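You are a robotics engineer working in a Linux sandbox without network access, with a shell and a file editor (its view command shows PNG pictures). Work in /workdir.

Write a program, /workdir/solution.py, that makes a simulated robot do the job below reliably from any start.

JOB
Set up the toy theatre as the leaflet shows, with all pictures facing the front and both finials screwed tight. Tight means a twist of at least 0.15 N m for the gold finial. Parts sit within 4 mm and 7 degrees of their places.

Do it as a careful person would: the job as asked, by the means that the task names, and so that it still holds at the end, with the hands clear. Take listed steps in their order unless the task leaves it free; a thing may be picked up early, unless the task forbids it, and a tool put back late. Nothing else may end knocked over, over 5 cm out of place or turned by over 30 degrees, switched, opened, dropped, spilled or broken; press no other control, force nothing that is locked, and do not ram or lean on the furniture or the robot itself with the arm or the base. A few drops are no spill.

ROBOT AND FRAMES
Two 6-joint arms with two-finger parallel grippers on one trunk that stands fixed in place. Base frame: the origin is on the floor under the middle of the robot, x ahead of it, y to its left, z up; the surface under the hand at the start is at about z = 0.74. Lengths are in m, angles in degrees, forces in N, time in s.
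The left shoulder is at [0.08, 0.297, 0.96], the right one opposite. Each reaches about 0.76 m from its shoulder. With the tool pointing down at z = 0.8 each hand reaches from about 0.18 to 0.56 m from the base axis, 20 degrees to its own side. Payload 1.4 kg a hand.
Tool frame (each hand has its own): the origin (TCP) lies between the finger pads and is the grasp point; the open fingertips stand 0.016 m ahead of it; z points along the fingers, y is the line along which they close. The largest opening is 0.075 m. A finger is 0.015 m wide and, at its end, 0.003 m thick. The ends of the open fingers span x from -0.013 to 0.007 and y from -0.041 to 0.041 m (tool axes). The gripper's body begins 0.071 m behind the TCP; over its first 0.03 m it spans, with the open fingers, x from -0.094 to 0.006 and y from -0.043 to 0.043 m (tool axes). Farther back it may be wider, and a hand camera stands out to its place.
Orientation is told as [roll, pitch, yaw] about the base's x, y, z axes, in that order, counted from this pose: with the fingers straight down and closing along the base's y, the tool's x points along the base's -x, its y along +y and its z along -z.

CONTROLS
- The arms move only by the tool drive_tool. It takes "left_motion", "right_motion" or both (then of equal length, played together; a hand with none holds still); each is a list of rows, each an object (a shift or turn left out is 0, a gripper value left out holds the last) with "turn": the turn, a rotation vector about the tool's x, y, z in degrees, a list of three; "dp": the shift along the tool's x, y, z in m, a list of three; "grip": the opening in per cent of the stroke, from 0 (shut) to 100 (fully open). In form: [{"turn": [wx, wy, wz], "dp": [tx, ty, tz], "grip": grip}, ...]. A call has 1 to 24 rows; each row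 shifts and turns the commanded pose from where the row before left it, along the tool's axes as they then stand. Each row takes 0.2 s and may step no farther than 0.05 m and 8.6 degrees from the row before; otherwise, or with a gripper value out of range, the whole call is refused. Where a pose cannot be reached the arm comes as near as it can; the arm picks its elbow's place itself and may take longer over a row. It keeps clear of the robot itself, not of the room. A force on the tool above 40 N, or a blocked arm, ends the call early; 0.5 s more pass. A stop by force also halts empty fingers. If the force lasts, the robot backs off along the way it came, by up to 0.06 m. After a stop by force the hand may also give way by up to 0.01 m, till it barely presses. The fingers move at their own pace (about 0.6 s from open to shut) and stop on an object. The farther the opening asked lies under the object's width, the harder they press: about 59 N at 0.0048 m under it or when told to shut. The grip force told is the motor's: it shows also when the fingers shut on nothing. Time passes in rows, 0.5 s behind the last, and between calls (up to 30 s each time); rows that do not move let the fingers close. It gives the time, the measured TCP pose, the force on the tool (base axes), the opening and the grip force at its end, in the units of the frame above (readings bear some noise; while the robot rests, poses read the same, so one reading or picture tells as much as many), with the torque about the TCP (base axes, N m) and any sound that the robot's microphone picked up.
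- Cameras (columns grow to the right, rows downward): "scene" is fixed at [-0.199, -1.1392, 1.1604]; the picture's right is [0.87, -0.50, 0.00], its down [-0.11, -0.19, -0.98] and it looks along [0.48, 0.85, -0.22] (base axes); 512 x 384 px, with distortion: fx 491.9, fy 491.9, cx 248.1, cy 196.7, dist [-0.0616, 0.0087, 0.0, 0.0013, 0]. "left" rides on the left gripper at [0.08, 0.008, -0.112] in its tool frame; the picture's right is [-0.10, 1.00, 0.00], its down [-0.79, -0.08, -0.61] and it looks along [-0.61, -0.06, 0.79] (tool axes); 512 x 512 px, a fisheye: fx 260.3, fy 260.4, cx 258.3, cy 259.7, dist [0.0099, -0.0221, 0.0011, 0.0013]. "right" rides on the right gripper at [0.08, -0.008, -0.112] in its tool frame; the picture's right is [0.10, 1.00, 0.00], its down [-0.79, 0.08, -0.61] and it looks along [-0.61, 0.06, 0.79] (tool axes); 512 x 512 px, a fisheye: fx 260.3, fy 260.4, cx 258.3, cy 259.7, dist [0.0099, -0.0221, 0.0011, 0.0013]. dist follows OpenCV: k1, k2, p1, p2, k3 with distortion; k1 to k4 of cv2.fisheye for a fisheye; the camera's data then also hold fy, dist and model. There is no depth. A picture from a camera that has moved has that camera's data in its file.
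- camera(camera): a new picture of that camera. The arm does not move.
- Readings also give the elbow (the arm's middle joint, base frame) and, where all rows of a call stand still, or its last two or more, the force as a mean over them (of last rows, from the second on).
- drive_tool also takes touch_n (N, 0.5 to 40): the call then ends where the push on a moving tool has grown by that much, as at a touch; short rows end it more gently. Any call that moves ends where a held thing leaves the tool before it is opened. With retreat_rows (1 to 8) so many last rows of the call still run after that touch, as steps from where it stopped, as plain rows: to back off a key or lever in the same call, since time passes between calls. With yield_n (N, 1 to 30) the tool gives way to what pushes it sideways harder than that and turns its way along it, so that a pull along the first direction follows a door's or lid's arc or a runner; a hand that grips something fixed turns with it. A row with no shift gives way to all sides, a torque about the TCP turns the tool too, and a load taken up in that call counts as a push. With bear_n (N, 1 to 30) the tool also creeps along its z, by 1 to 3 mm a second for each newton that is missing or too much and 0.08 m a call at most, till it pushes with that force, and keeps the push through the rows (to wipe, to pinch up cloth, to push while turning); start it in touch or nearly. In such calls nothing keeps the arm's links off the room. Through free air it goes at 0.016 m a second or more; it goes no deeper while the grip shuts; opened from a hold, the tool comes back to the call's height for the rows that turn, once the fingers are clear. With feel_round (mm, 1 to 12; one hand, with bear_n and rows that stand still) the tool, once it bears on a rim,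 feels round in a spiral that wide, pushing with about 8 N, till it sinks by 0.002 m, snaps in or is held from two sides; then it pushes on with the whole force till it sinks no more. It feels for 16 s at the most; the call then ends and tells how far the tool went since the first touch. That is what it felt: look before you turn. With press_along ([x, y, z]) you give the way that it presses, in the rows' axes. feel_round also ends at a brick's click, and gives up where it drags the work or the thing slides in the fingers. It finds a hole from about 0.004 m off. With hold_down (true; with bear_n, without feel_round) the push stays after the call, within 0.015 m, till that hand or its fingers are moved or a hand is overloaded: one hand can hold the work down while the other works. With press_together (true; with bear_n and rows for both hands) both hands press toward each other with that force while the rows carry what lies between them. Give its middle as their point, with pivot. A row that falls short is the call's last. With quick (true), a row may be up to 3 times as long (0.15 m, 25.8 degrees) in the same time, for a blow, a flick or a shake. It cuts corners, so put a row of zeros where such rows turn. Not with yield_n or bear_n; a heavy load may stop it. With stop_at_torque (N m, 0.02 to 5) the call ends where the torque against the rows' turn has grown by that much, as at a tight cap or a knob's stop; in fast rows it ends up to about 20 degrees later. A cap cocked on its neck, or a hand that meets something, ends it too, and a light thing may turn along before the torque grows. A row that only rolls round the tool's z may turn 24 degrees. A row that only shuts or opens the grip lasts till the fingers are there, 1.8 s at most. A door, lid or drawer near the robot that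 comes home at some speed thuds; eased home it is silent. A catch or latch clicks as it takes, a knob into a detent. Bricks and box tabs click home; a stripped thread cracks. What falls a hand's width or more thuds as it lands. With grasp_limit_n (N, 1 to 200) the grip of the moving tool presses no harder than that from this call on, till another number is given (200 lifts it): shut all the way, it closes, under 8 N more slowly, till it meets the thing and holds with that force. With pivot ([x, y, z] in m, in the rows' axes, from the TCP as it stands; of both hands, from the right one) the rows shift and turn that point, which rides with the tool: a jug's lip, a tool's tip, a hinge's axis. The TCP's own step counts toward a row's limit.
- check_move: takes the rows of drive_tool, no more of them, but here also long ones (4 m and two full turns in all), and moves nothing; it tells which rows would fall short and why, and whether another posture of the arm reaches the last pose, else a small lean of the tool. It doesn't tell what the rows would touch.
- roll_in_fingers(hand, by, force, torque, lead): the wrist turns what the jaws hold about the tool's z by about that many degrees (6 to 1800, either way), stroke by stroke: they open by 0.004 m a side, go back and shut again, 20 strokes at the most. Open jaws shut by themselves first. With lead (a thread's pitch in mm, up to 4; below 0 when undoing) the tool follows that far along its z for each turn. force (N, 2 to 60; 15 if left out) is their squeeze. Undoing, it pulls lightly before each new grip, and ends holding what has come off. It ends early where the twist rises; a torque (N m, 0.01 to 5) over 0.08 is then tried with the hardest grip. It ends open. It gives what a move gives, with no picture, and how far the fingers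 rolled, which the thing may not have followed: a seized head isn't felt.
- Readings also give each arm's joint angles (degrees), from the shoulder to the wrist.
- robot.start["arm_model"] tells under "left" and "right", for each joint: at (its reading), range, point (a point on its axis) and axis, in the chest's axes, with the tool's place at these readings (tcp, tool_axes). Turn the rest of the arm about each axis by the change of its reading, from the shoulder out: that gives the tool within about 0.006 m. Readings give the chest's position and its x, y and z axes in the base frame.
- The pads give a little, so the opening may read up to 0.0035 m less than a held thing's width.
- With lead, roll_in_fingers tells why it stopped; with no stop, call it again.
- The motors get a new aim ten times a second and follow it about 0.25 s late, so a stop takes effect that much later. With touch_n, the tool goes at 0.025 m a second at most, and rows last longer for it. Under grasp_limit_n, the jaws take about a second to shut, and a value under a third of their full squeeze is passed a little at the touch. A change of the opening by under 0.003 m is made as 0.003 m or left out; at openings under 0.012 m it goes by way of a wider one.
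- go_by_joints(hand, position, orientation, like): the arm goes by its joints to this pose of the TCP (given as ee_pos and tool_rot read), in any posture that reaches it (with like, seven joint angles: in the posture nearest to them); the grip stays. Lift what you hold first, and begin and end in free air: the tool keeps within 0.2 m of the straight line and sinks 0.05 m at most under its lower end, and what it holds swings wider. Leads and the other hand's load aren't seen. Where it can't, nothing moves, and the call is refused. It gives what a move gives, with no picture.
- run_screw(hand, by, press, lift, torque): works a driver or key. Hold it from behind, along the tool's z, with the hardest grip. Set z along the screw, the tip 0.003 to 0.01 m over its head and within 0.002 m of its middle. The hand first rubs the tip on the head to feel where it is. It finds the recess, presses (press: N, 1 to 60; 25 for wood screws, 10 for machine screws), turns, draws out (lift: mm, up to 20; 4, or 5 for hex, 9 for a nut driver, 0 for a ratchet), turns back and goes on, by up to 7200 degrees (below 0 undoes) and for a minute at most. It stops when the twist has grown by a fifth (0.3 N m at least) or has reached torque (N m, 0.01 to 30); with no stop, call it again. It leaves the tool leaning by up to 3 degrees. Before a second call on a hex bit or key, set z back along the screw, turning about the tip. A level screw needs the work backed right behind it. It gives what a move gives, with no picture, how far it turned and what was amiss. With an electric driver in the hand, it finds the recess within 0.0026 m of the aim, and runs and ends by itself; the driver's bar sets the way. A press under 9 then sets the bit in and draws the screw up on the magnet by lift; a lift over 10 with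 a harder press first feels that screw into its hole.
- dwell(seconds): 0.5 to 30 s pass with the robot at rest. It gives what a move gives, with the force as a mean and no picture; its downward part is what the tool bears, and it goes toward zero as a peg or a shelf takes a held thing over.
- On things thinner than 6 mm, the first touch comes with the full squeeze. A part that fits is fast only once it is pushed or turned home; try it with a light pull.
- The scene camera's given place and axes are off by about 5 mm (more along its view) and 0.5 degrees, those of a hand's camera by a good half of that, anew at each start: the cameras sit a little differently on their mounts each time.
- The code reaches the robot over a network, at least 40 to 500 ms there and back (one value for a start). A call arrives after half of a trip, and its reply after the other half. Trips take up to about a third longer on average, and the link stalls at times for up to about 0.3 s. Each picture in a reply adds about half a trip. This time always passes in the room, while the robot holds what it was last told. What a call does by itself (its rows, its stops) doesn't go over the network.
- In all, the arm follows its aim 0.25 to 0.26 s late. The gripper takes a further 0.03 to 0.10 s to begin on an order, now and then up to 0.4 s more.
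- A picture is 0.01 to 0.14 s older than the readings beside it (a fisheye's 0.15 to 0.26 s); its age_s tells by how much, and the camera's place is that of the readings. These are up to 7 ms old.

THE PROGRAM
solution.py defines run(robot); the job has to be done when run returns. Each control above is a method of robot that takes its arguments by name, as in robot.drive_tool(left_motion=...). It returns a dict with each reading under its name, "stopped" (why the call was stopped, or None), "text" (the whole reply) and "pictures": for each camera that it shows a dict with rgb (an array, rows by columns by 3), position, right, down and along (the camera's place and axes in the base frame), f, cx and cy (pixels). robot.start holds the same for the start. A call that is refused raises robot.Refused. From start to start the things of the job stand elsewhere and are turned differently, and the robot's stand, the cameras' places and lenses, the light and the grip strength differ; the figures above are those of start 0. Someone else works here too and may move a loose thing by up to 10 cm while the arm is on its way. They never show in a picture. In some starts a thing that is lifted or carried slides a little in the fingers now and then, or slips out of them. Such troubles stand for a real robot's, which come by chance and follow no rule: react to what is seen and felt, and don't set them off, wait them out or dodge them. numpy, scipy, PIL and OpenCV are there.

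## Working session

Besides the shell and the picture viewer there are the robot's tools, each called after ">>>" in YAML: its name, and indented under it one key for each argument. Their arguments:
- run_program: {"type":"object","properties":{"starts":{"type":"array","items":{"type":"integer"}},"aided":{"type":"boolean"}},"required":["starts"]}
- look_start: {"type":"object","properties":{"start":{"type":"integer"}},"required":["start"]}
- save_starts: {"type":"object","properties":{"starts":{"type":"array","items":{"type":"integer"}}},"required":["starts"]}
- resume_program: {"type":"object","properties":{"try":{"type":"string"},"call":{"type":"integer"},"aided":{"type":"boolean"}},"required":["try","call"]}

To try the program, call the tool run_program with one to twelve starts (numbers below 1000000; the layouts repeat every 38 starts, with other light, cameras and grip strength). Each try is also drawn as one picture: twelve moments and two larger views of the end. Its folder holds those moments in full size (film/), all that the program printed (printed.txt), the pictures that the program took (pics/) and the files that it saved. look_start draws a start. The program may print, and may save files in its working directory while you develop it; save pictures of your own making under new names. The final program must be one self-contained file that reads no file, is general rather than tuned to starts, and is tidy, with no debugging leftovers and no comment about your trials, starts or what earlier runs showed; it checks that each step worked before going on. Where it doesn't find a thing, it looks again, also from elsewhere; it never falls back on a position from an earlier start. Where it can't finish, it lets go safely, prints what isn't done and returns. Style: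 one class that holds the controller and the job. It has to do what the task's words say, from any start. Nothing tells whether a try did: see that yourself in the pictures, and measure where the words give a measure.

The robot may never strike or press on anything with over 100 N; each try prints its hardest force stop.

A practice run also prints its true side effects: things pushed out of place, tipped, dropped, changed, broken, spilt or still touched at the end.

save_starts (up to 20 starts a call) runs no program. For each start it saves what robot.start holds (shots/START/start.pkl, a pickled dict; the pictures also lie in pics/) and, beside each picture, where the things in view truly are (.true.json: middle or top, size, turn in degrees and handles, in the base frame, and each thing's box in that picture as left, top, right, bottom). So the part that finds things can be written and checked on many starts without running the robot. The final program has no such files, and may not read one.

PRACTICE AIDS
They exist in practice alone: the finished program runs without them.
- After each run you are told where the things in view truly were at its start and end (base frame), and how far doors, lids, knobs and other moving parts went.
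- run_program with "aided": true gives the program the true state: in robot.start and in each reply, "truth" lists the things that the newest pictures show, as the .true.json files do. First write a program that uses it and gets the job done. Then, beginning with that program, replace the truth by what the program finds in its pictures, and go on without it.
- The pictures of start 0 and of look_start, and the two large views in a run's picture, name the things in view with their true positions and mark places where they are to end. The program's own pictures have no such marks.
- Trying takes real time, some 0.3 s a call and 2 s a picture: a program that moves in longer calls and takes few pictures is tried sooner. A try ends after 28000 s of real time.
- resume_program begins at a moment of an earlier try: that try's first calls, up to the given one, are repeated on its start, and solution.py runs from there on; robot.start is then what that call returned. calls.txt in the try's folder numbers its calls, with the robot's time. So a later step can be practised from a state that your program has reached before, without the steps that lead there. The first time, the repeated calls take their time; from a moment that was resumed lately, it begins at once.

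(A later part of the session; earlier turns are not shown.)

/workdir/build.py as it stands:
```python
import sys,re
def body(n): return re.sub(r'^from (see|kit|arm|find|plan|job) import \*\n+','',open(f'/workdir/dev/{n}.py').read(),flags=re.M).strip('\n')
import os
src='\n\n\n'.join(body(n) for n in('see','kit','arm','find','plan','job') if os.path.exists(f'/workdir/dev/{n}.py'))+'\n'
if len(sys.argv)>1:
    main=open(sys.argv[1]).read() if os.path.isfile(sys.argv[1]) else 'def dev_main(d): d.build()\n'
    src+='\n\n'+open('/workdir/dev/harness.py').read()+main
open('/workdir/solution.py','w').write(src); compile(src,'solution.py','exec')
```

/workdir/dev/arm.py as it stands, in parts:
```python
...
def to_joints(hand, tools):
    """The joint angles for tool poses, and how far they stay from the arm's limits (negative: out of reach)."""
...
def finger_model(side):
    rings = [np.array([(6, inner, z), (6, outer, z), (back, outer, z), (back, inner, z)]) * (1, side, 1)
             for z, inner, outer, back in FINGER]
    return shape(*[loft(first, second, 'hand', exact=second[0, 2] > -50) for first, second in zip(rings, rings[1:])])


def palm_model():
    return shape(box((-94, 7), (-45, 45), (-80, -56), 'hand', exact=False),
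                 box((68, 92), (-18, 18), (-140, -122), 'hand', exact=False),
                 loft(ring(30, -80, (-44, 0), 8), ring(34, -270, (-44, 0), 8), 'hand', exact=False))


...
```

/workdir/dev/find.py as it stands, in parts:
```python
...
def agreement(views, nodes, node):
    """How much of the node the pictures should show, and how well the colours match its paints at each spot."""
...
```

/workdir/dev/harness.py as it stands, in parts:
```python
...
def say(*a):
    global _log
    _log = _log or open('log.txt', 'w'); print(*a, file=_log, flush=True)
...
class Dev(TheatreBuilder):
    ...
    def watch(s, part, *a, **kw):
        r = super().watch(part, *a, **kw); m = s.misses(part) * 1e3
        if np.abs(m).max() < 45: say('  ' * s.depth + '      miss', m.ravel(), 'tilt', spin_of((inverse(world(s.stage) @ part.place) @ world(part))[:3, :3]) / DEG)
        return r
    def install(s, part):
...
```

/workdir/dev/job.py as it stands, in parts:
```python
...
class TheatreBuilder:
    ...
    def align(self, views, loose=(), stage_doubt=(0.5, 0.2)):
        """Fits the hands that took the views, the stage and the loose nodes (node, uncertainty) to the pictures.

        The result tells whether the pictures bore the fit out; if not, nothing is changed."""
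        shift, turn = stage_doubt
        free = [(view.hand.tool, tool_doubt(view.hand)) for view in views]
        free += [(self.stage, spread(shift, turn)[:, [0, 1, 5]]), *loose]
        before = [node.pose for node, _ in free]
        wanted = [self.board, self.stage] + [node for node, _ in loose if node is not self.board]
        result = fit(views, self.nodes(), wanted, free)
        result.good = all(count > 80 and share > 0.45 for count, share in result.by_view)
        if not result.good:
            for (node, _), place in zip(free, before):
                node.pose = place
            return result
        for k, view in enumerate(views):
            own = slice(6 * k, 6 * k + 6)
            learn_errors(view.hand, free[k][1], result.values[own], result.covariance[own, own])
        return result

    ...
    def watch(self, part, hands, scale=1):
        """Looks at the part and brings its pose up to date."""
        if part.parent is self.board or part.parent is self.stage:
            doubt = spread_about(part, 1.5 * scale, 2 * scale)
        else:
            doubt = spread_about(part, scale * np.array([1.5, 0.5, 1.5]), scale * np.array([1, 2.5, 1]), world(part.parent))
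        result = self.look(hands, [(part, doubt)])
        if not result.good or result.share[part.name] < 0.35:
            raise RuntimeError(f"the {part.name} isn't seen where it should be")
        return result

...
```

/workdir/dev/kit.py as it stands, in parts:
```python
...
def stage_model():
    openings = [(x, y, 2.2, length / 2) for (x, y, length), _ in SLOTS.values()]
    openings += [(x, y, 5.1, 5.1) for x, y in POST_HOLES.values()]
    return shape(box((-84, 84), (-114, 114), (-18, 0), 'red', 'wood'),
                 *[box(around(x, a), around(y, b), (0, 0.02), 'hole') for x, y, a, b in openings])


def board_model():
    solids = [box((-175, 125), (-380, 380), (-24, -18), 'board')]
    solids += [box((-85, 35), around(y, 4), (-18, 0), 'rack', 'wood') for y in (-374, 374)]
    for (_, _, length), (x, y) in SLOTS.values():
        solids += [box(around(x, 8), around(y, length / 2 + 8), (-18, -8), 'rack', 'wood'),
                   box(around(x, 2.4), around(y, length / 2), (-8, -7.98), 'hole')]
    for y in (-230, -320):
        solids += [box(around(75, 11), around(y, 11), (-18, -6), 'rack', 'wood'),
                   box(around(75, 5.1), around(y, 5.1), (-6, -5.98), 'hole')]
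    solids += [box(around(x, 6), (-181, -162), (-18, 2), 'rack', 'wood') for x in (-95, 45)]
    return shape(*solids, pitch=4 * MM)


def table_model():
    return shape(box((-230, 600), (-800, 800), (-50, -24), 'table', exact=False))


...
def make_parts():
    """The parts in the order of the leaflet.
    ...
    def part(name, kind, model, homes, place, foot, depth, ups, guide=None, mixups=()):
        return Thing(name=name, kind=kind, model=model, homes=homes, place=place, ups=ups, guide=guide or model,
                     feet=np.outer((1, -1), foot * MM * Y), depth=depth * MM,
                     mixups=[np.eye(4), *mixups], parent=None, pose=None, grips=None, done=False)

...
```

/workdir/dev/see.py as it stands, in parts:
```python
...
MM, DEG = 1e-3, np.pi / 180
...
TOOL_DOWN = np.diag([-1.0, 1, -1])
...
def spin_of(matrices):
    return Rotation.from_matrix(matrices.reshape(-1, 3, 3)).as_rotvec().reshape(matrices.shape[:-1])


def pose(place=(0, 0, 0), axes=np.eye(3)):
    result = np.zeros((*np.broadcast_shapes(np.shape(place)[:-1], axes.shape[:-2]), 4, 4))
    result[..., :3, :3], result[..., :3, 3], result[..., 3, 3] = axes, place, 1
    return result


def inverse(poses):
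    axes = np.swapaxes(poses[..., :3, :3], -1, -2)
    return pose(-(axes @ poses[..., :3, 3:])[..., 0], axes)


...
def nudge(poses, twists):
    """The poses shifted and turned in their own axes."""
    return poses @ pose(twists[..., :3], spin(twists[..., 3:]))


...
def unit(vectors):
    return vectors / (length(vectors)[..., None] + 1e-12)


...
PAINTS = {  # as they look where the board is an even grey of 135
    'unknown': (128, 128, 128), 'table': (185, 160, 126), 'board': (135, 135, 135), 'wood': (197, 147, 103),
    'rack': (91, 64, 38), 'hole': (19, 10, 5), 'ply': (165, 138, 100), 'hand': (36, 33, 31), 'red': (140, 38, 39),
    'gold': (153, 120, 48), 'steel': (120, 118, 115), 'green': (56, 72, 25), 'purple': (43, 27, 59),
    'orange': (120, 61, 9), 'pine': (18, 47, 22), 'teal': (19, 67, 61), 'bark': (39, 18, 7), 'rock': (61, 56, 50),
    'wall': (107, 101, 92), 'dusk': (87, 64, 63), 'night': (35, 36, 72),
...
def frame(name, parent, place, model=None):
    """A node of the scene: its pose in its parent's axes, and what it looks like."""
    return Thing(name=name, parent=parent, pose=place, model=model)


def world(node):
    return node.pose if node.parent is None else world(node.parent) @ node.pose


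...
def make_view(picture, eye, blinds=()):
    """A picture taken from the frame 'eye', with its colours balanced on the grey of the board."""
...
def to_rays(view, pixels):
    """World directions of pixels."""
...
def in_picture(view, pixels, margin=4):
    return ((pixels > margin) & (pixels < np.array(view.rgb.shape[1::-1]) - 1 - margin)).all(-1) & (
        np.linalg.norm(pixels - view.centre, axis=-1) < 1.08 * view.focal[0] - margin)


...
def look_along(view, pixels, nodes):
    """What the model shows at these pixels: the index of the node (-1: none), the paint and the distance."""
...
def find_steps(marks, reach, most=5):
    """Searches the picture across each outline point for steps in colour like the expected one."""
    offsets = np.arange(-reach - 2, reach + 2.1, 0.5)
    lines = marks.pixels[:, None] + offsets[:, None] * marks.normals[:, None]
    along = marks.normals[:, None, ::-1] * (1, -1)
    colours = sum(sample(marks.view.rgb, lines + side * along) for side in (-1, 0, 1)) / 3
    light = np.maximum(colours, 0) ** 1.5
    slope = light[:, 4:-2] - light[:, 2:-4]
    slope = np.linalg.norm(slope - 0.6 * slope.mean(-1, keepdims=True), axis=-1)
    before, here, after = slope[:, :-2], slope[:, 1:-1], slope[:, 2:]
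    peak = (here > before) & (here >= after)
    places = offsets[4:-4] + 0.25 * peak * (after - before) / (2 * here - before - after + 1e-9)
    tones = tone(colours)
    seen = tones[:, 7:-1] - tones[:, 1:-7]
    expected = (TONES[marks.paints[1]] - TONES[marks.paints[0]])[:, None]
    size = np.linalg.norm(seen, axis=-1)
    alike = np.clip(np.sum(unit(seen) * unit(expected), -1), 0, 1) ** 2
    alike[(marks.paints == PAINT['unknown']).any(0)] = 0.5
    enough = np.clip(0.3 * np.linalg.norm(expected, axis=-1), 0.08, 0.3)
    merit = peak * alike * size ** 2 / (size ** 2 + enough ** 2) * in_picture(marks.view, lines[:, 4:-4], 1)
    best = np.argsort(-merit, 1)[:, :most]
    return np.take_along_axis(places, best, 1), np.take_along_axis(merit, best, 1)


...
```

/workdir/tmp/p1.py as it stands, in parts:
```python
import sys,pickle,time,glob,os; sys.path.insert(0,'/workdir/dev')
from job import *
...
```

View /workdir/tmp/a.png

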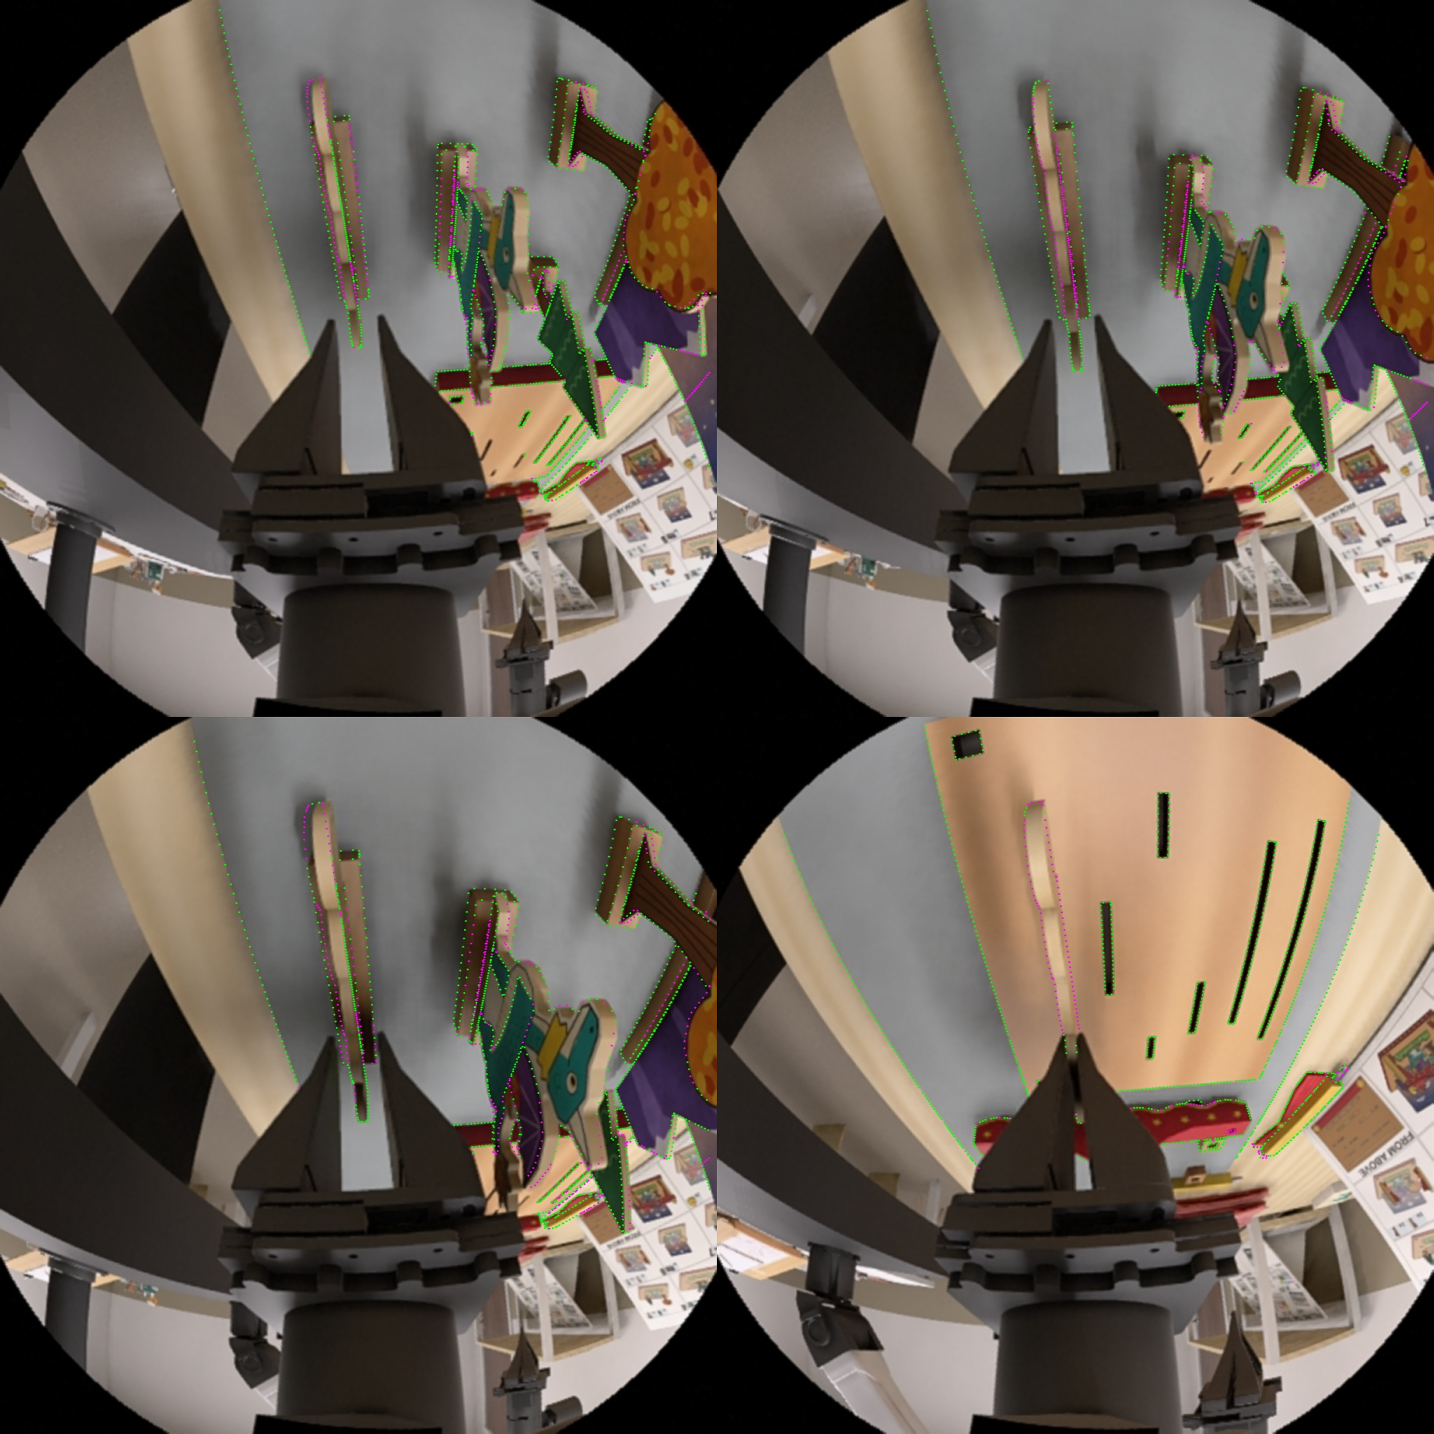

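```bash
cd /workdir; ls runs/015_start11/pics | head -30 | tr '\n' ' '; cat > dev/replay.py <<'E'
import sys,pickle,glob,json,os; sys.path.insert(0,'/workdir/dev')
from job import *
from PIL import Image
_parts={p.name:p for p in make_parts()}
MODELS={**{n:p.model for n,p in _parts.items()},'board':board_model(),'stage':stage_model(),'table':table_model()}
for h in('left','right'):
    MODELS[h+' hand']=palm_model()
    for k in(1,-1): MODELS[f'{h} finger {k}']=finger_model(k)
def lessons(run):
    return pickle.load(open(f'{run}/record.pkl','rb'))[0]
def pic_of(run,n,hand):
    L=[l for l in lessons(run) if l['n']>0]; fs=sorted(glob.glob(f'{run}/pics/*.png')); calls=pickle.load(open(f'{run}/record.pkl','rb'))[1]
    cams=[c[0] for c in calls if c[1]=='camera']; fs=[f for f in fs if not os.path.basename(f).startswith('000')]
    f=fs[cams.index(n)]; assert hand in f,(f,hand)
    p=json.load(open(f[:-4]+'.json')); p['rgb']=np.array(Image.open(f).convert('RGB')); return p
def rebuild(run,l):
    p=pic_of(run,l['n'],l['hand']); ns={n:frame(n,None,P,MODELS[n]) for n,P in l['poses'].items()}
    bl=[n for k,n in ns.items() if 'hand' in k or 'finger' in k]; nodes=[n for n in ns.values() if not any(n is b for b in bl)]
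    return make_view(p,frame('eye',None,l['tool']@l['eye']),bl),nodes
E
cat > tmp/c3.py <<'E'
import sys; sys.path.insert(0,'/workdir/dev')
from replay import *
np.set_printoptions(precision=0,suppress=True)
acc={}
for run in sys.argv[1:]:
  for l in lessons(run):
    if l['n']<=0 or not l['good']: continue
    v,nodes=rebuild(run,l); g=np.mgrid[0:512:2,0:512:2].transpose(1,2,0)[...,::-1].reshape(-1,2)+0.
    o,p,d=look_along(v,g,nodes); P=world(v.eye)[:3,3]+to_rays(v,g)*d[:,None]; P=P.reshape(256,256,3); p=p.reshape(256,256); o=o.reshape(256,256)
    n=unit(np.cross(np.gradient(P,axis=0),np.gradient(P,axis=1))); nz=np.abs(n[...,2])
    key=p*100+o; ok=(ndimage.maximum_filter(key,3)==ndimage.minimum_filter(key,3))&in_picture(v,g).reshape(256,256)&(o>=0)&(o<len(nodes))
    for k in np.unique(key[ok]):
        for lo,hi in((0,.3),(.3,.8),(.8,1.01)):
            m=ok&(key==k)&(nz>=lo)&(nz<hi)
            if m.sum()>8: acc.setdefault((list(PAINTS)[k//100],nodes[k%100].name[-6:] if list(PAINTS)[k//100] in('wood','gold','red','hole') else '',lo),[]).append(np.median(v.rgb[::2,::2][m],0))
for k in sorted(acc):
    a=np.array(acc[k]); print(k,len(a),PAINTS[k[0]],np.median(a,0),np.percentile(a.mean(1),[10,90]))
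E
python tmp/c3.py runs/015_start11 runs/015_start15 runs/012_start{4,5,7,12,17,19,25,37}
```

```text
000_left.json 000_left.png 000_right.json 000_right.png 000_scene.json 000_scene.png 005_right.json 005_right.png 007_right.json 007_right.png 010_left.json 010_left.png 014_left.json 014_left.png 017_left.json 017_left.png 019_left.json 019_left.png 026_left.json 026_left.png ('bark', '', 0) 7 (39, 18, 7) [37. 18.  7.] [19. 22.]
('board', '', 0.3) 2 (135, 135, 135) [103.  80.  60.] [81. 81.]
('board', '', 0.8) 37 (135, 135, 135) [132. 130. 129.] [114. 134.]
('dusk', '', 0) 15 (87, 64, 63) [92. 66. 63.] [69. 78.]
('gold', 't post', 0) 11 (153, 120, 48) [153. 138. 118.] [ 87. 167.]
('gold', 't post', 0.3) 3 (153, 120, 48) [168. 143. 114.] [124. 140.]
('gold', 't post', 0.8) 3 (153, 120, 48) [186. 164. 123.] [130. 168.]
('hole', 'board', 0.8) 8 (19, 10, 5) [74. 70. 62.] [ 58. 137.]
('hole', 'stage', 0.8) 10 (19, 10, 5) [35. 31. 29.] [ 8. 50.]
('night', '', 0) 12 (35, 36, 72) [60. 50. 64.] [54. 62.]
('orange', '', 0) 6 (120, 61, 9) [107.  51.   7.] [52. 65.]
('pine', '', 0) 7 (18, 47, 22) [17. 40. 19.] [22. 30.]
('ply', '', 0) 24 (165, 138, 100) [127.  96.  62.] [ 54. 124.]
('ply', '', 0.3) 25 (165, 138, 100) [132. 107.  74.] [ 84. 127.]
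('ply', '', 0.8) 13 (165, 138, 100) [155. 128.  93.] [111. 147.]
('purple', '', 0) 21 (43, 27, 59) [40. 25. 54.] [24. 46.]
('rack', '', 0) 32 (91, 64, 38) [74. 44. 23.] [33. 68.]
('red', 'arch', 0) 7 (140, 38, 39) [84. 14. 14.] [32. 42.]
('red', 'arch', 0.3) 7 (140, 38, 39) [116.  25.  29.] [44. 87.]
('red', 'arch', 0.8) 7 (140, 38, 39) [152.  57.  61.] [ 76. 103.]
('red', 'stage', 0) 19 (140, 38, 39) [57. 12. 11.] [22. 35.]
('red', 't post', 0) 9 (140, 38, 39) [168. 140. 131.] [106. 172.]
('red', 't post', 0.8) 2 (140, 38, 39) [165.  93.  97.] [106. 131.]
('red', 'tower', 0) 4 (140, 38, 39) [119.  29.  18.] [52. 60.]
('rock', '', 0) 9 (61, 56, 50) [61. 57. 51.] [51. 65.]
('steel', '', 0) 4 (120, 118, 115) [185. 175. 170.] [134. 200.]
('table', '', 0.8) 37 (185, 160, 126) [185. 161. 130.] [118. 169.]
('teal', '', 0) 6 (19, 67, 61) [13. 44. 38.] [25. 39.]
('unknown', '', 0) 4 (128, 128, 128) [52. 49. 67.] [33. 77.]
('wall', '', 0) 9 (107, 101, 92) [106. 104. 101.] [ 94. 113.]
('wood', 'board', 0.8) 26 (197, 147, 103) [171. 112.  83.] [ 69. 141.]
('wood', 'stage', 0.8) 31 (197, 147, 103) [199. 146. 103.] [140. 163.]
```

```bash
cd /workdir/dev; python - <<'E'
s=open('see.py').read()
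s=s.replace('''    size = np.linalg.norm(seen, axis=-1)
    alike = np.clip(np.sum(unit(seen) * unit(expected), -1), 0, 1) ** 2
''','''    shaded = expected + np.clip(seen - expected, -0.2, 0.2) * Z
    size = np.linalg.norm(seen, axis=-1)
    alike = np.clip(np.sum(unit(seen) * unit(shaded), -1), 0, 1) ** 2
''')
open('see.py','w').write(s)
s=open('kit.py').read()
s=s.replace("(-8, -7.98), 'hole')","(-8, -7.98), 'rock')").replace("(-6, -5.98), 'hole')","(-6, -5.98), 'rock')")
open('kit.py','w').write(s)
s=open('job.py').read()
s=s.replace("if not result.good or result.share[part.name] < 0.35:","if not result.good:")
open('job.py','w').write(s)
s=open('harness.py').read()
s=s.replace("""        if np.abs(m).max() < 45: say('  ' * s.depth + '      miss', m.ravel(), 'tilt', spin_of((inverse(world(s.stage) @ part.place) @ world(part))[:3, :3]) / DEG)
""","""        seen, col = agreement(r.views, s.nodes(), part)
        say('  ' * s.depth + f'      seen {seen:.2f} col {col.mean():.2f}', *(('miss', m.ravel(), 'tilt', spin_of((inverse(world(s.stage) @ part.place) @ world(part))[:3, :3]) / DEG) if np.abs(m).max() < 45 else ()))
""")
open('harness.py','w').write(s)
E
cd ..; python build.py dev && echo built; cat > tmp/lg.sh <<'E'
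#!/bin/bash
# lg.sh RUN [from-pattern] : compact log
sed -n "/${2:-checkpoint}/,${3:-\$}p" /workdir/runs/$1/log.txt | grep -v '^  File\|^  *[~^][~^]*$\|^    [a-z]' | grep -v '> reach\|< reach\|> grasp\|< grasp\|> plan' | sed 's/-> None //; s/  */ /g; s/\[ /[/g' | cut -c1-${W:-230}
E
chmod +x tmp/lg.sh
```

```text
built
```

>>> run_program:
  starts: [11,15]

```text
start 11: the program ran to its end; ended at 157 s after 110 calls; force stops 0; side effects: flat grass is still touched; picture: runs/016_start11/film.png
truly, at the start (base frame, m): flower bank cutout middle [0.283, 0.22, 0.765], turned -90.0 degrees; creature cutout middle [0.337, 0.219, 0.796], turned -90.0 degrees; oak tree cutout middle [0.393, 0.27, 0.804], turned -90.0 degrees; pine tree cutout middle [0.393, 0.17, 0.8], turned -90.0 degrees; tower cutout middle [0.39, -0.315, 0.81], turned -90.0 degrees; mountain cutout middle [0.451, 0.22, 0.791], turned -90.0 degrees; night sky cutout middle [0.509, 0.22, 0.815], turned -90.0 degrees; left curtain post middle [0.581, -0.238, 0.748], turned 170.0 degrees; right curtain post middle [0.485, -0.389, 0.754], turned 85.0 degrees; theatre arch middle [0.395, -0.2, 0.774], turned -180.0 degrees; gold finial middle [0.318, -0.24, 0.759], turned 111.0 degrees; gold finial middle [0.328, -0.3, 0.759], turned 93.0 degrees; theatre parts board middle [0.395, -0.03, 0.752], turned -90.0 degrees; theatre stage middle [0.42, -0.03, 0.755], turned -90.0 degrees; folded red t-shirt middle [0.55, -0.564, 0.771], turned -89.0 degrees; folded red t-shirt middle [0.56, -0.56, 0.75], turned -91.0 degrees
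truly, at the end (base frame, m): flower bank cutout middle [0.369, -0.03, 0.781], turned -90.0 degrees; creature cutout middle [0.337, 0.219, 0.796], turned -90.0 degrees; oak tree cutout middle [0.393, 0.27, 0.804], turned -90.0 degrees; pine tree cutout middle [0.393, 0.17, 0.8], turned -90.0 degrees; tower cutout middle [0.39, -0.315, 0.81], turned -90.0 degrees; mountain cutout middle [0.451, 0.22, 0.791], turned -90.0 degrees; night sky cutout middle [0.509, 0.22, 0.815], turned -90.0 degrees; left curtain post middle [0.581, -0.238, 0.748], turned 170.0 degrees; right curtain post middle [0.485, -0.389, 0.754], turned 85.0 degrees; theatre arch middle [0.395, -0.2, 0.774], turned -180.0 degrees; gold finial middle [0.318, -0.24, 0.759], turned 111.0 degrees; gold finial middle [0.328, -0.3, 0.759], turned 93.0 degrees; theatre parts board middle [0.395, -0.03, 0.752], turned -90.0 degrees; theatre stage middle [0.42, -0.03, 0.755], turned -90.0 degrees; theatre leaflet middle [0.733, -0.076, 0.873], turned -100.0 degrees
RuntimeError: the flower bank doesn't go in
real 327s

start 15: the program ran to its end; ended at 292 s after 289 calls; force stops 0; side effects: flat oak is still touched; picture: runs/016_start15/film.png
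truly, at the start (base frame, m): flower bank cutout middle [0.333, 0.22, 0.765], turned -90.0 degrees; creature cutout middle [0.387, 0.219, 0.796], turned -90.0 degrees; oak tree cutout middle [0.443, 0.27, 0.804], turned -90.0 degrees; pine tree cutout middle [0.443, 0.17, 0.8], turned -90.0 degrees; tower cutout middle [0.445, -0.315, 0.81], turned -90.0 degrees; mountain cutout middle [0.501, 0.22, 0.791], turned -90.0 degrees; night sky cutout middle [0.559, 0.22, 0.815], turned -90.0 degrees; left curtain post middle [0.303, -0.153, 0.754], turned -61.0 degrees; right curtain post middle [0.466, -0.402, 0.77], turned -138.0 degrees; theatre arch middle [0.445, -0.2, 0.774], turned 180.0 degrees; gold finial middle [0.35, -0.265, 0.759], turned -90.0 degrees; gold finial middle [0.364, -0.343, 0.759], turned -176.0 degrees; theatre parts board middle [0.445, -0.03, 0.752], turned -90.0 degrees; theatre stage middle [0.47, -0.03, 0.755], turned -90.0 degrees
truly, at the end (base frame, m): flower bank cutout middle [0.42, -0.03, 0.772], turned -90.0 degrees; creature cutout middle [0.444, -0.033, 0.804], turned -90.0 degrees; oak tree cutout middle [0.47, 0.027, 0.821], turned -91.0 degrees; pine tree cutout middle [0.468, -0.102, 0.807], turned -91.0 degrees; tower cutout middle [0.445, -0.315, 0.81], turned -90.0 degrees; mountain cutout middle [0.501, 0.22, 0.791], turned -90.0 degrees; night sky cutout middle [0.559, 0.22, 0.815], turned -90.0 degrees; left curtain post middle [0.303, -0.153, 0.754], turned -61.0 degrees; right curtain post middle [0.466, -0.402, 0.77], turned -138.0 degrees; theatre arch middle [0.445, -0.2, 0.774], turned -180.0 degrees; gold finial middle [0.35, -0.265, 0.759], turned -90.0 degrees; gold finial middle [0.364, -0.343, 0.759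], turned -176.0 degrees; theatre stage middle [0.47, -0.03, 0.755], turned -90.0 degrees; theatre parts board middle [0.445, -0.03, 0.752], turned -90.0 degrees; theatre leaflet middle [0.731, -0.19, 0.873], turned -89.0 degrees
RuntimeError: the oak tree doesn't go in
real 685s
```

```bash
cd /workdir
tmp/lg.sh 016_start11 '> place' | head -60
```

```text
 #18 > place flower bank left
 #19 < travel left [372.1 -59.4 813.3] -> True 6.3s F[-2.1 3.4 -0.4] w3.4 err[1.1 1.5 6.6 -0.5 -0.5 0.2]
 #20 align ok 0.1s [(859, 0.94)] {'stage': (565, 0.99), 'flower bank': (98, 0.59)} l[3.4 5.3 0.3 -0.2 0.5 -0.1] pt[-0. -0.6 0.5 -0.7 0. 0.3]
 seen 0.85 col 0.65 miss [6. 4. 33.3 7.1 4. 34.4] tilt [-0.8 -0.6 0.7]
 #21 < set_opening right 0 2.6s F[-0.2 -0.9 0.4] w0.0
 #21 > aim right array 0.19 0.6109 [[0.4 0.1 0.9]]
 #22 < travel right [257.4 -109.1 909.6] -> True 10.2s F[0.6 -0.1 0.8] w0.0 err[-1.8 -2.3 1.1 -0.8 0.2 0.2]
 #22 < aim -> True 11.0s 
 #24 align ok 0.3s [(874, 0.93), (1154, 0.88)] {'stage': (1060, 0.99), 'flower bank': (310, 0.77)} l[0.8 -0.8 -0.4 -0. 0.1 -0. ] r[7.1 -6.1 0.8 1.4 1.5 -1.2] st[-0.3 -0.5 0. 0. 0. -0.1] pt[-0.1 0.7 0.8 0.9 0.3 -0.2]
 seen 0.84 col 0.56 miss [5.9 4.2 34.6 6.7 4.2 34.4] tilt [0.1 -0.4 0.6]
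 #25 < move left [371.6 -59.7 800.1] 0.004 4.1s F[1.2 0.3 0.4] w3.4 err[0. -1.8 1.7 -0. -0. -0. ]
 #27 align ok 0.3s [(809, 0.96), (1146, 0.86)] {'stage': (1017, 0.99), 'flower bank': (287, 0.77)} l[0.3 -0.1 0.1 -0.1 0. 0.1] r[-0. -0.2 -0.1 0. -0. -0. ] st[-0.5 -0.3 0. 0. 0. 0. ] pt[-0.2 -0.2 -0. 0.1 0.4 0. ]
 seen 0.85 col 0.54 miss [0.4 -1.5 17.6 0.3 -1.5 17.4] tilt [0.1 0.3 -0.1]
 #28 < move left [371.1 -59.8 797.2] 0.004 3.0s F[-1. 1.2 0.6] w3.4 err[0.4 -0.9 -0.6 -0. 0.2 -0. ]
 #30 align ok 0.3s [(793, 0.95), (1121, 0.88)] {'stage': (1001, 0.99), 'flower bank': (283, 0.84)} l[-0.2 -0.3 0.4 -0. -0. 0. ] r[-0. -0. -0. 0. -0. -0.] pt[0. -0. 0.1 -0. 0. 0. ]
 seen 0.84 col 0.52 miss [0.1 -1.1 12. 0. -1.1 12.1] tilt [-0.1 0.2 -0.1]
 #31 < move left [371.1 -59.9 797.2] 0.004 2.8s F[2.2 -2.5 0.4] w3.4 err[-1.4 -0. -2.2 0.1 0.3 -0.1]
 #33 align ok 0.2s [(819, 0.98), (1117, 0.88)] {'stage': (1026, 0.99), 'flower bank': (284, 0.89)} l[0.5 0.1 0.5 0. 0. -0. ] r[0.1 0. 0. 0. -0. -0. ] pt[0.1 0. 0.1 -0.1 -0.2 -0. ]
 seen 0.84 col 0.53 miss [-1.2 0.5 10.4 -1.4 0.5 10.3] tilt [0.1 0.1 -0.1]
 #34 < move left [371.1 -60. 797.1] 0.004 4.3s F[0.5 -0.8 -0.3] w3.4 err[-0.9 0.9 -2.8 0.1 0.1 -0.1]
 #36 align ok 0.2s [(814, 0.98), (1117, 0.88)] {'stage': (1017, 0.99), 'flower bank': (285, 0.89)} l[-0.2 -0.1 -0. -0. 0. 0. ] r[-0.1 0. 0. 0. -0. -0. ] pt[0. -0. -0.1 -0. -0.1 -0. ]
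 seen 0.83 col 0.53 miss [-1.2 0.6 10.3 -1.3 0.6 10.1] tilt [0.1 0.1 -0.1]
 #37 < move left [371.3 -59.8 797.1] 0.004 3.7s F[-1.4 0.6 -0.5] w3.4 err[-0.9 1. -1.5 0.2 0.2 -0. ]
 #39 align ok 0.3s [(826, 0.98), (1136, 0.85)] {'stage': (1031, 0.99), 'flower bank': (298, 0.81)} l[-0.5 -0.5 -0.2 0. 0. 0.1] r[-0. 0. 0. 0. -0. -0.] pt[0.1 0. 0.2 0.1 -0.1 -0. ]
 seen 0.85 col 0.52 miss [-1.2 0.8 12.3 -1.4 0.8 11.9] tilt [0.2 0. -0.1]
 #40 < move left [369.8 -59.3 787.8] 0.002 4.8s F[-0.2 1.3 0.8] w3.4 err[1.3 -2.2 7.3 -0.4 -0.4 0. ]
 #42 align ok 0.2s [(782, 0.96), (1114, 0.85)] {'stage': (980, 0.99), 'flower bank': (287, 0.77)} l[-0.1 0.5 -0.2 0. -0. 0. ] r[-0. 0. 0. -0. -0. -0.] st[0.2 -0.4 0. 0. 0. -0. ] pt[0. -0. -0.1 0. 0. 0. ]
 seen 0.82 col 0.53 miss [0.5 -1.3 11.1 0.4 -1.3 11.4] tilt [-0.2 -0.3 -0.1]
 #43 < move left [371.4 -60.3 802. ] 0.004 3.2s F[-0.8 0.4 -0.6] w3.4 err[-1.2 -1.1 -3.8 0.1 -0. -0.2]
 #44 < move left [371.4 -60.3 800. ] 0.004 2.5s F[-0.1 -0.4 0.1] w3.4 err[0.6 0.3 -0.6 0.1 0.1 0.1]
 #46 align ok 0.2s [(829, 0.98), (1117, 0.87)] {'stage': (1015, 0.99), 'flower bank': (294, 0.88)} l[-0.5 -1. 0.9 0.1 0.1 0.1] r[-0. 0. 0. -0. -0. -0.] pt[-0.1 -0.2 -0.2 -0.2 0.2 0. ]
 seen 0.83 col 0.53 miss [-0.6 -0.4 14.6 -0.6 -0.4 14.6] tilt [0. 0.3 -0. ]
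 #47 < move left [371.4 -60.3 797.1] 0.004 2.6s F[2.8 -4.1 0.2] w3.4 err[-0.2 -0.9 0.8 -0.1 0.1 -0.1]
 #49 align ok 0.3s [(821, 0.98), (1125, 0.86)] {'stage': (1021, 0.99), 'flower bank': (287, 0.87)} l[1.2 -0.7 0.9 0.2 0.2 -0.1] r[0. -0. -0. -0. -0. -0.] pt[0.1 0.2 0.1 0.1 -0.2 -0.1]
 seen 0.86 col 0.51 miss [-1. 0.4 12.9 -1.1 0.4 12.6] tilt [0.2 0.2 -0.1]
 #50 < move left [371.5 -60.5 797. ] 0.004 2.7s F[-2.7 3.1 -0.1] w3.4 err[-1.9 1.5 -1.7 0.4 0.2 0.2]
 #52 align ok 0.3s [(828, 0.98), (1117, 0.86)] {'stage': (1021, 0.99), 'flower bank': (286, 0.87)} l[-1.3 1. -1.1 -0.1 -0.2 0.1] r[0. 0. 0. -0. -0. -0.] pt[0. -0. 0.2 0.1 -0. -0. ]
 seen 0.83 col 0.53 miss [-0.9 0.6 13.2 -0.9 0.6 12.8] tilt [0.3 0.1 0. ]
 #53 < move left [371.5 -60.4 796.8] 0.004 3.8s F[1.5 -2.2 0.6] w3.4 err[1.9 -0.5 0.3 -0.2 -0.3 -0. ]
 #55 align ok 0.3s [(784, 0.96), (1117, 0.87)] {'stage': (988, 0.99), 'flower bank': (290, 0.85)} l[0.2 -0.6 0.4 -0. 0.1 -0. ] r[0. -0. -0. 0. -0. -0.] pt[-0. 0. -0.4 -0.2 0. 0.1]
 seen 0.85 col 0.53 miss [1.5 -0.6 12.2 1.7 -0.6 12.6] tilt [-0.3 -0.3 0.1]
 #56 < move left [371.3 -60.4 797.2] 0.004 2.8s F[0.4 -1. -0.5] w3.4 err[0.3 0.1 0.1 -0.1 -0.1 0. ]
 #58 align ok 0.2s [(784, 0.96), (1127, 0.87)] {'stage': (987, 0.99), 'flower bank': (292, 0.85)} l[0.3 0.4 0.2 -0.1 0. -0.1] r[-0. 0. -0. 0. -0. -0.] pt[0. -0.1 0. 0. -0.1 0. ]
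 seen 0.82 col 0.54 miss [0.8 0.2 12.8 1. 0.2 12.9] tilt [-0.1 -0.2 0.1]
 #59 < move left [372.1 -60. 788.2] 0.002 5.2s F[0.2 -1. 0.4] w3.4 err[-0. -0.2 5.3 -0.2 -0.2 0.1]
 #61 align ok 0.3s [(777, 0.95), (1116, 0.88)] {'stage': (988, 0.99), 'flower bank': (288, 0.83)} l[0. 0. -0.6 0. 0. -0. ] r[0. 0. -0. 0. -0. -0.] pt[-0. 0.1 0.1 0.1 0.1 -0. ]
 seen 0.82 col 0.52 miss [0.7 0.1 9.7 1. 0.1 10. ] tilt [-0.2 -0.3 0.2]
 #62 < move left [371.3 -60.3 802.1] 0.004 5.7s F[-0.1 0.8 -0.9] w3.4 err[-1.6 2.6 -6.5 0.3 0.3 0.1]
 #63 < move left [371.3 -60.3 800.1] 0.004 2.5s F[5. -4.3 -1. ] w3.4 err[-0.4 -0.9 2.3 0. 0.1 -0.3]
 #65 align ok 0.3s [(832, 0.93), (1137, 0.88)] {'stage': (1052, 0.97), 'flower bank': (277, 0.82)} l[1.7 0.7 0.5 -0. 0.1 -0.2] r[0. -0. -0. 0. -0. -0.] pt[-0.2 -0. -0. -0. 0.3 0. ]
 seen 0.84 col 0.56 miss [0.1 0.7 17.5 -0.1 0.7 17.2] tilt [0.2 0.4 -0.2]
 #66 < move left [371.3 -60.3 797.1] 0.004 3.6s F[2. -1.5 0.3] w3.4 err[3.4 -1.4 2.5 -0.4 -0.4 0.3]
 #68 align ok 0.2s [(806, 0.95), (1143, 0.88)] {'stage': (1012, 0.99), 'flower bank': (290, 0.78)} l[-0.2 -0.4 -0.2 0.1 -0. 0.1] r[0. -0. -0. -0. -0. -0.] pt[0. 0.9 -1.5 0. -0.2 0. ]
 seen 0.86 col 0.54 miss [3.2 -1. 13.8 3.4 -1. 14.5] tilt [-0.4 -0.7 0.2]
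 #69 < move left [371.4 -61.1 798.6] 0.004 2.7s F[-3.9 3.4 -0.2] w3.4 err[-0. 1.6 0. 0.1 0. 0.1]
 #71 align ok 0.3s [(794, 0.96), (1144, 0.86)] {'stage': (1015, 0.99), 'flower bank': (286, 0.77)} l[-0.3 1. -0.7 -0.1 -0. -0. ] r[0. 0. 0. 0. -0. -0.] pt[0.2 -1.1 1.2 -0.2 -0.1 0. ]
 seen 0.83 col 0.54 miss [0.9 0.3 15. 1.3 0.3 15.1] tilt [-0.1 -0.2 0.3]
 #72 < move left [371.3 -60. 797.3] 0.004 2.8s F[1.4 -1.8 -0.7] w3.4 err[0.1 -0.5 2. -0.1 -0.2 0.2]
 #74 align ok 0.2s [(796, 0.95), (1142, 0.89)] {'stage': (1018, 0.99), 'flower bank': (284, 0.81)} l[0.4 0.2 0.2 0. 0. -0. ] r[0.1 -0. -0. -0. -0. -0. ] st[-0.1 -0.3 0. 0. 0. 0. ] pt[-0.1 0.1 -0.2 0.1 0.2 0. ]
 seen 0.85 col 0.52 miss [0.2 0.1 14.6 0.5 0.1 14.5] tilt [0.1 0.1 0.2]
```

```bash
cd /workdir; cat > tmp/a1.py <<'E'
import sys; sys.path.insert(0,'/workdir/dev')
from replay import *
np.set_printoptions(precision=2,suppress=True,linewidth=200,formatter={'float':lambda x:f'{x:5.2f}'})
run,name,lo,hi=sys.argv[1],sys.argv[2],int(sys.argv[3]),int(sys.argv[4])
L,calls=pickle.load(open(f'{run}/record.pkl','rb'))
H=Thing(name=name,shoulder=np.array([0.06,0.3 if name=='left' else -0.3,0.96]))
def rd(r): return pose(r[name+'_ee_pos'],Rotation.from_euler('xyz',r[name+'_tool_rot'],degrees=True).as_matrix()@TOOL_DOWN)
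st=pickle.load(open(f'/workdir/shots/{int(run.split("start")[1])%38}/start.pkl','rb')); C=rd(st); q0=to_joints(H,C)[0]; r0=q0; R0=C; C0=C
for n,nm,kw,r in calls:
    if nm!='drive_tool': continue
    rows=kw.get(name+'_motion',[])
    for row in rows: C=nudge(C,np.r_[row.get('dp',[0,0,0]),np.array(row.get('turn',[0,0,0]))*DEG])
    R=rd(r); q=to_joints(H,C)[0]; rq=to_joints(H,R)[0]
    if lo<=n<=hi: print(f'{n:3d} {len(rows):2d} dc',(q-q0)/DEG,'r-c',(rq-q)/DEG,'xyz dc',(C-C0)[:3,3]*1e3,'r-c',(R-C)[:3,3]*1e3, 'F',r[name+'_wrist_force'])
    q0,r0,R0,C0=q,rq,R,C
E
python tmp/a1.py runs/016_start11 left 19 110
```

```text
 19 10 dc [-23.67 41.24 -64.82 17.77  4.50 23.73] r-c [ 0.33 -0.72  0.87 -0.18  0.02 -0.08] xyz dc [89.97 -253.23 13.40] r-c [ 0.62  3.64  1.73] F [-2.1, 3.4, -0.4]
 21  0 dc [ 0.00  0.00  0.00  0.00  0.00  0.00] r-c [ 0.24 -0.44  0.43 -0.08  0.10 -0.08] xyz dc [ 0.00  0.00  0.00] r-c [ 1.12  2.24  1.53] F [-1.5, 1.5, 0.3]
 22  0 dc [ 0.00  0.00  0.00  0.00  0.00  0.00] r-c [ 0.23 -0.48  0.51 -0.21  0.04 -0.05] xyz dc [ 0.00  0.00  0.00] r-c [ 1.02  1.94  1.53] F [-0.3, 0.8, 0.1]
 25  5 dc [-0.79  1.48  1.78 -3.18 -0.34  0.29] r-c [ 0.12 -0.33 -0.14  0.29  0.11  0.02] xyz dc [-6.47 -4.29 -18.36] r-c [ 1.29  0.44  3.09] F [1.2, 0.3, 0.4]
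 28  2 dc [ 0.03 -0.14  1.37 -1.50  0.15  0.01] r-c [ 0.16  0.03 -0.64  0.57 -0.04 -0.03] xyz dc [-0.42  1.49 -4.38] r-c [ 1.81 -0.26  2.37] F [-1.0, 1.2, 0.6]
 31  1 dc [ 0.01 -0.35  0.43 -0.15  0.18  0.01] r-c [ 0.08  0.29 -0.58  0.54 -0.16 -0.02] xyz dc [-0.13  1.13  0.89] r-c [ 0.43 -0.18  0.08] F [2.2, -2.5, 0.4]
 34  1 dc [ 0.08 -0.16 -0.37  0.37  0.04  0.01] r-c [ 0.08  0.44 -0.16  0.14 -0.22 -0.11] xyz dc [ 1.28 -0.36  2.79] r-c [-0.44  0.68 -2.80] F [0.5, -0.8, -0.3]
 37  1 dc [ 0.08 -0.11 -0.50  0.49 -0.01  0.03] r-c [ 0.09  0.52  0.08  0.08 -0.23 -0.15] xyz dc [ 1.22 -0.52  2.90] r-c [-1.27  1.79 -4.50] F [-1.4, 0.6, -0.5]
 40  5 dc [ 0.00  0.79  0.56 -1.35 -0.01  0.00] r-c [ 0.03 -0.15 -0.43  0.70 -0.15 -0.08] xyz dc [ 0.12 -0.14 -8.12] r-c [-0.09 -0.16  2.81] F [-0.2, 1.3, 0.8]
 43  2 dc [ 0.12 -0.55 -0.69  1.59 -0.13  0.02] r-c [-0.19  0.28 -0.25  0.15 -0.05 -0.08] xyz dc [-0.26  1.22  6.64] r-c [-1.23 -1.18 -1.12] F [-0.8, 0.4, -0.6]
 44  1 dc [ 0.23 -0.22 -0.04  0.22 -0.08 -0.01] r-c [-0.10  0.46 -0.43  0.25 -0.05 -0.10] xyz dc [ 1.23  1.11  1.87] r-c [-0.56 -0.79 -1.79] F [-0.1, -0.4, 0.1]
 47  1 dc [-0.01 -0.05  0.52 -0.68  0.24 -0.00] r-c [-0.14  0.51 -0.71  0.50 -0.21 -0.12] xyz dc [ 0.45  0.45 -1.63] r-c [-0.81 -1.63 -1.06] F [2.8, -4.1, 0.2]
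 50  1 dc [ 0.08 -0.08  0.07 -0.24 -0.00  0.02] r-c [-0.22  0.56 -0.37  0.54 -0.08  0.12] xyz dc [ 1.01 -0.21  0.45] r-c [-2.72 -0.12 -3.01] F [-2.7, 3.1, -0.1]
 53  1 dc [ 0.09 -0.02  0.04 -0.26 -0.17 -0.10] r-c [-0.12  0.57 -0.41  0.23 -0.00 -0.03] xyz dc [ 0.86 -0.54  0.11] r-c [-0.78 -0.58 -2.72] F [1.5, -2.2, 0.6]
 56  1 dc [-0.09  0.05 -0.26  0.64 -0.05  0.00] r-c [-0.09  0.44 -0.18 -0.04  0.02 -0.04] xyz dc [-1.52  0.47  0.39] r-c [-0.47 -0.45 -2.61] F [0.4, -1.0, -0.5]
 59  5 dc [ 0.00  0.85  0.63 -1.48 -0.00  0.01] r-c [-0.11 -0.29 -0.11  0.33  0.07  0.04] xyz dc [ 0.09 -0.11 -8.81] r-c [-0.55 -0.54  2.60] F [0.2, -1.0, 0.4]
 62  3 dc [-0.05 -0.52 -1.11  2.01 -0.14 -0.10] r-c [-0.07  0.08  0.81 -0.50  0.12  0.07] xyz dc [-0.84 -0.17  8.09] r-c [-2.12  2.04 -4.09] F [-0.1, 0.8, -0.9]
 63  2 dc [-0.04 -0.16 -0.78  0.50 -0.03 -0.04] r-c [-0.16  0.05  0.32  0.16  0.03 -0.18] xyz dc [ 1.55 -2.50  4.64] r-c [-2.57  1.24 -1.93] F [5.0, -4.3, -1.0]
 66  2 dc [-0.15  0.10  0.89 -1.44  0.30  0.27] r-c [ 0.04 -0.02 -0.10  0.03  0.13 -0.09] xyz dc [-0.11 -0.72 -4.11] r-c [ 0.93  0.06  0.58] F [2.0, -1.5, 0.3]
 69  1 dc [-0.14  0.24 -0.18  0.69 -0.23  0.03] r-c [ 0.14 -0.17  0.19  0.02  0.23 -0.07] xyz dc [-3.05  0.75 -1.48] r-c [ 0.99  1.70  0.46] F [-3.9, 3.4, -0.2]
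 72  1 dc [-0.10  0.29 -0.02 -0.06 -0.14 -0.15] r-c [ 0.06 -0.43  0.18  0.06  0.39  0.15] xyz dc [-1.11 -0.46 -2.14] r-c [ 1.10  1.16  2.50] F [1.4, -1.8, -0.7]
 75  6 dc [-0.01  1.01  0.75 -1.76 -0.00  0.02] r-c [ 0.13 -0.78 -0.07  0.84  0.33 -0.06] xyz dc [-0.01 -0.11 -10.51] r-c [ 1.11  1.97  6.01] F [-0.4, 0.0, 1.8]
 78  3 dc [ 0.00 -1.03 -0.59  1.55 -0.06 -0.06] r-c [ 0.11  0.17  0.14  0.15  0.36  0.04] xyz dc [-0.13 -0.05 10.03] r-c [ 0.23  2.72 -2.12] F [-0.8, -0.1, -0.2]
 79  2 dc [ 0.03 -0.74 -0.10  0.37 -0.02 -0.10] r-c [ 0.15  0.69  0.07  0.06  0.19 -0.09] xyz dc [ 0.91 -0.66  6.10] r-c [-0.17  3.08 -5.82] F [1.6, -0.9, -0.9]
 82  1 dc [ 0.01 -0.35  0.37 -0.54  0.10  0.24] r-c [ 0.11  0.69 -0.35  0.45  0.12 -0.38] xyz dc [ 0.79 -0.52  1.36] r-c [ 0.14  2.10 -4.17] F [0.9, -1.6, -0.3]
 85  1 dc [-0.05 -0.11  0.55 -0.49  0.25  0.19] r-c [ 0.21  0.77 -0.68  0.75 -0.12 -0.53] xyz dc [-0.44  0.88 -1.40] r-c [ 0.68  1.82 -3.38] F [1.5, -1.3, -0.3]
 88  5 dc [ 0.00  0.95  0.66 -1.61 -0.01  0.01] r-c [ 0.20 -0.09 -0.52  0.96 -0.14 -0.52] xyz dc [ 0.13 -0.18 -9.65] r-c [ 0.95  1.30  2.57] F [0.4, -1.3, 2.4]
 91  2 dc [ 0.05 -0.45 -1.00  2.05 -0.06  0.19] r-c [ 0.24  0.29  0.04  0.20 -0.08 -0.49] xyz dc [-0.87  1.26  7.02] r-c [ 0.52  2.54 -2.55] F [-2.6, 3.0, -0.8]
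 92  1 dc [-0.04 -0.16 -0.44  0.43 -0.03 -0.04] r-c [ 0.11  0.39 -0.38  0.34  0.06 -0.42] xyz dc [ 0.52 -1.18  3.10] r-c [ 1.00  0.92 -1.55] F [-0.6, 1.1, -0.9]
 95  1 dc [ 0.08  0.04  0.72 -0.61 -0.14 -0.16] r-c [ 0.06  0.33 -0.85  0.63  0.16 -0.17] xyz dc [-0.82  1.51 -3.27] r-c [ 1.82 -0.49  0.92] F [0.9, -0.8, -0.7]
 98  1 dc [-0.00  0.09  0.37 -0.23  0.07 -0.13] r-c [ 0.06  0.43 -0.45  0.41  0.09 -0.13] xyz dc [-0.70  1.25 -2.30] r-c [ 0.52  0.67 -1.58] F [-2.0, 2.2, 0.1]
101  1 dc [ 0.04  0.13 -0.68  0.47  0.03 -0.07] r-c [ 0.06  0.28  0.05 -0.03  0.10  0.02] xyz dc [ 1.47 -0.98  1.81] r-c [-0.05  1.25 -2.49] F [-2.3, 2.2, -0.1]
104  1 dc [ 0.07  0.10 -0.34  0.21 -0.03 -0.07] r-c [ 0.03  0.14  0.05 -0.04  0.05  0.00] xyz dc [ 0.97 -0.38  0.71] r-c [-0.02  0.63 -1.29] F [-2.1, 0.7, 0.0]
107  5 dc [-0.00  0.94  0.70 -1.65 -0.00  0.01] r-c [ 0.06 -0.36 -0.52  0.75  0.09  0.02] xyz dc [ 0.06 -0.12 -9.80] r-c [ 1.21 -0.25  4.81] F [-0.8, 0.1, 2.8]
110  2 dc [ 0.05 -0.89 -0.20  1.46 -0.04 -0.10] r-c [-0.06  0.43 -0.04 -0.38  0.15  0.09] xyz dc [-1.30  2.03  7.21] r-c [ 0.31 -0.58 -3.00] F [2.5, -2.7, -0.4]
```

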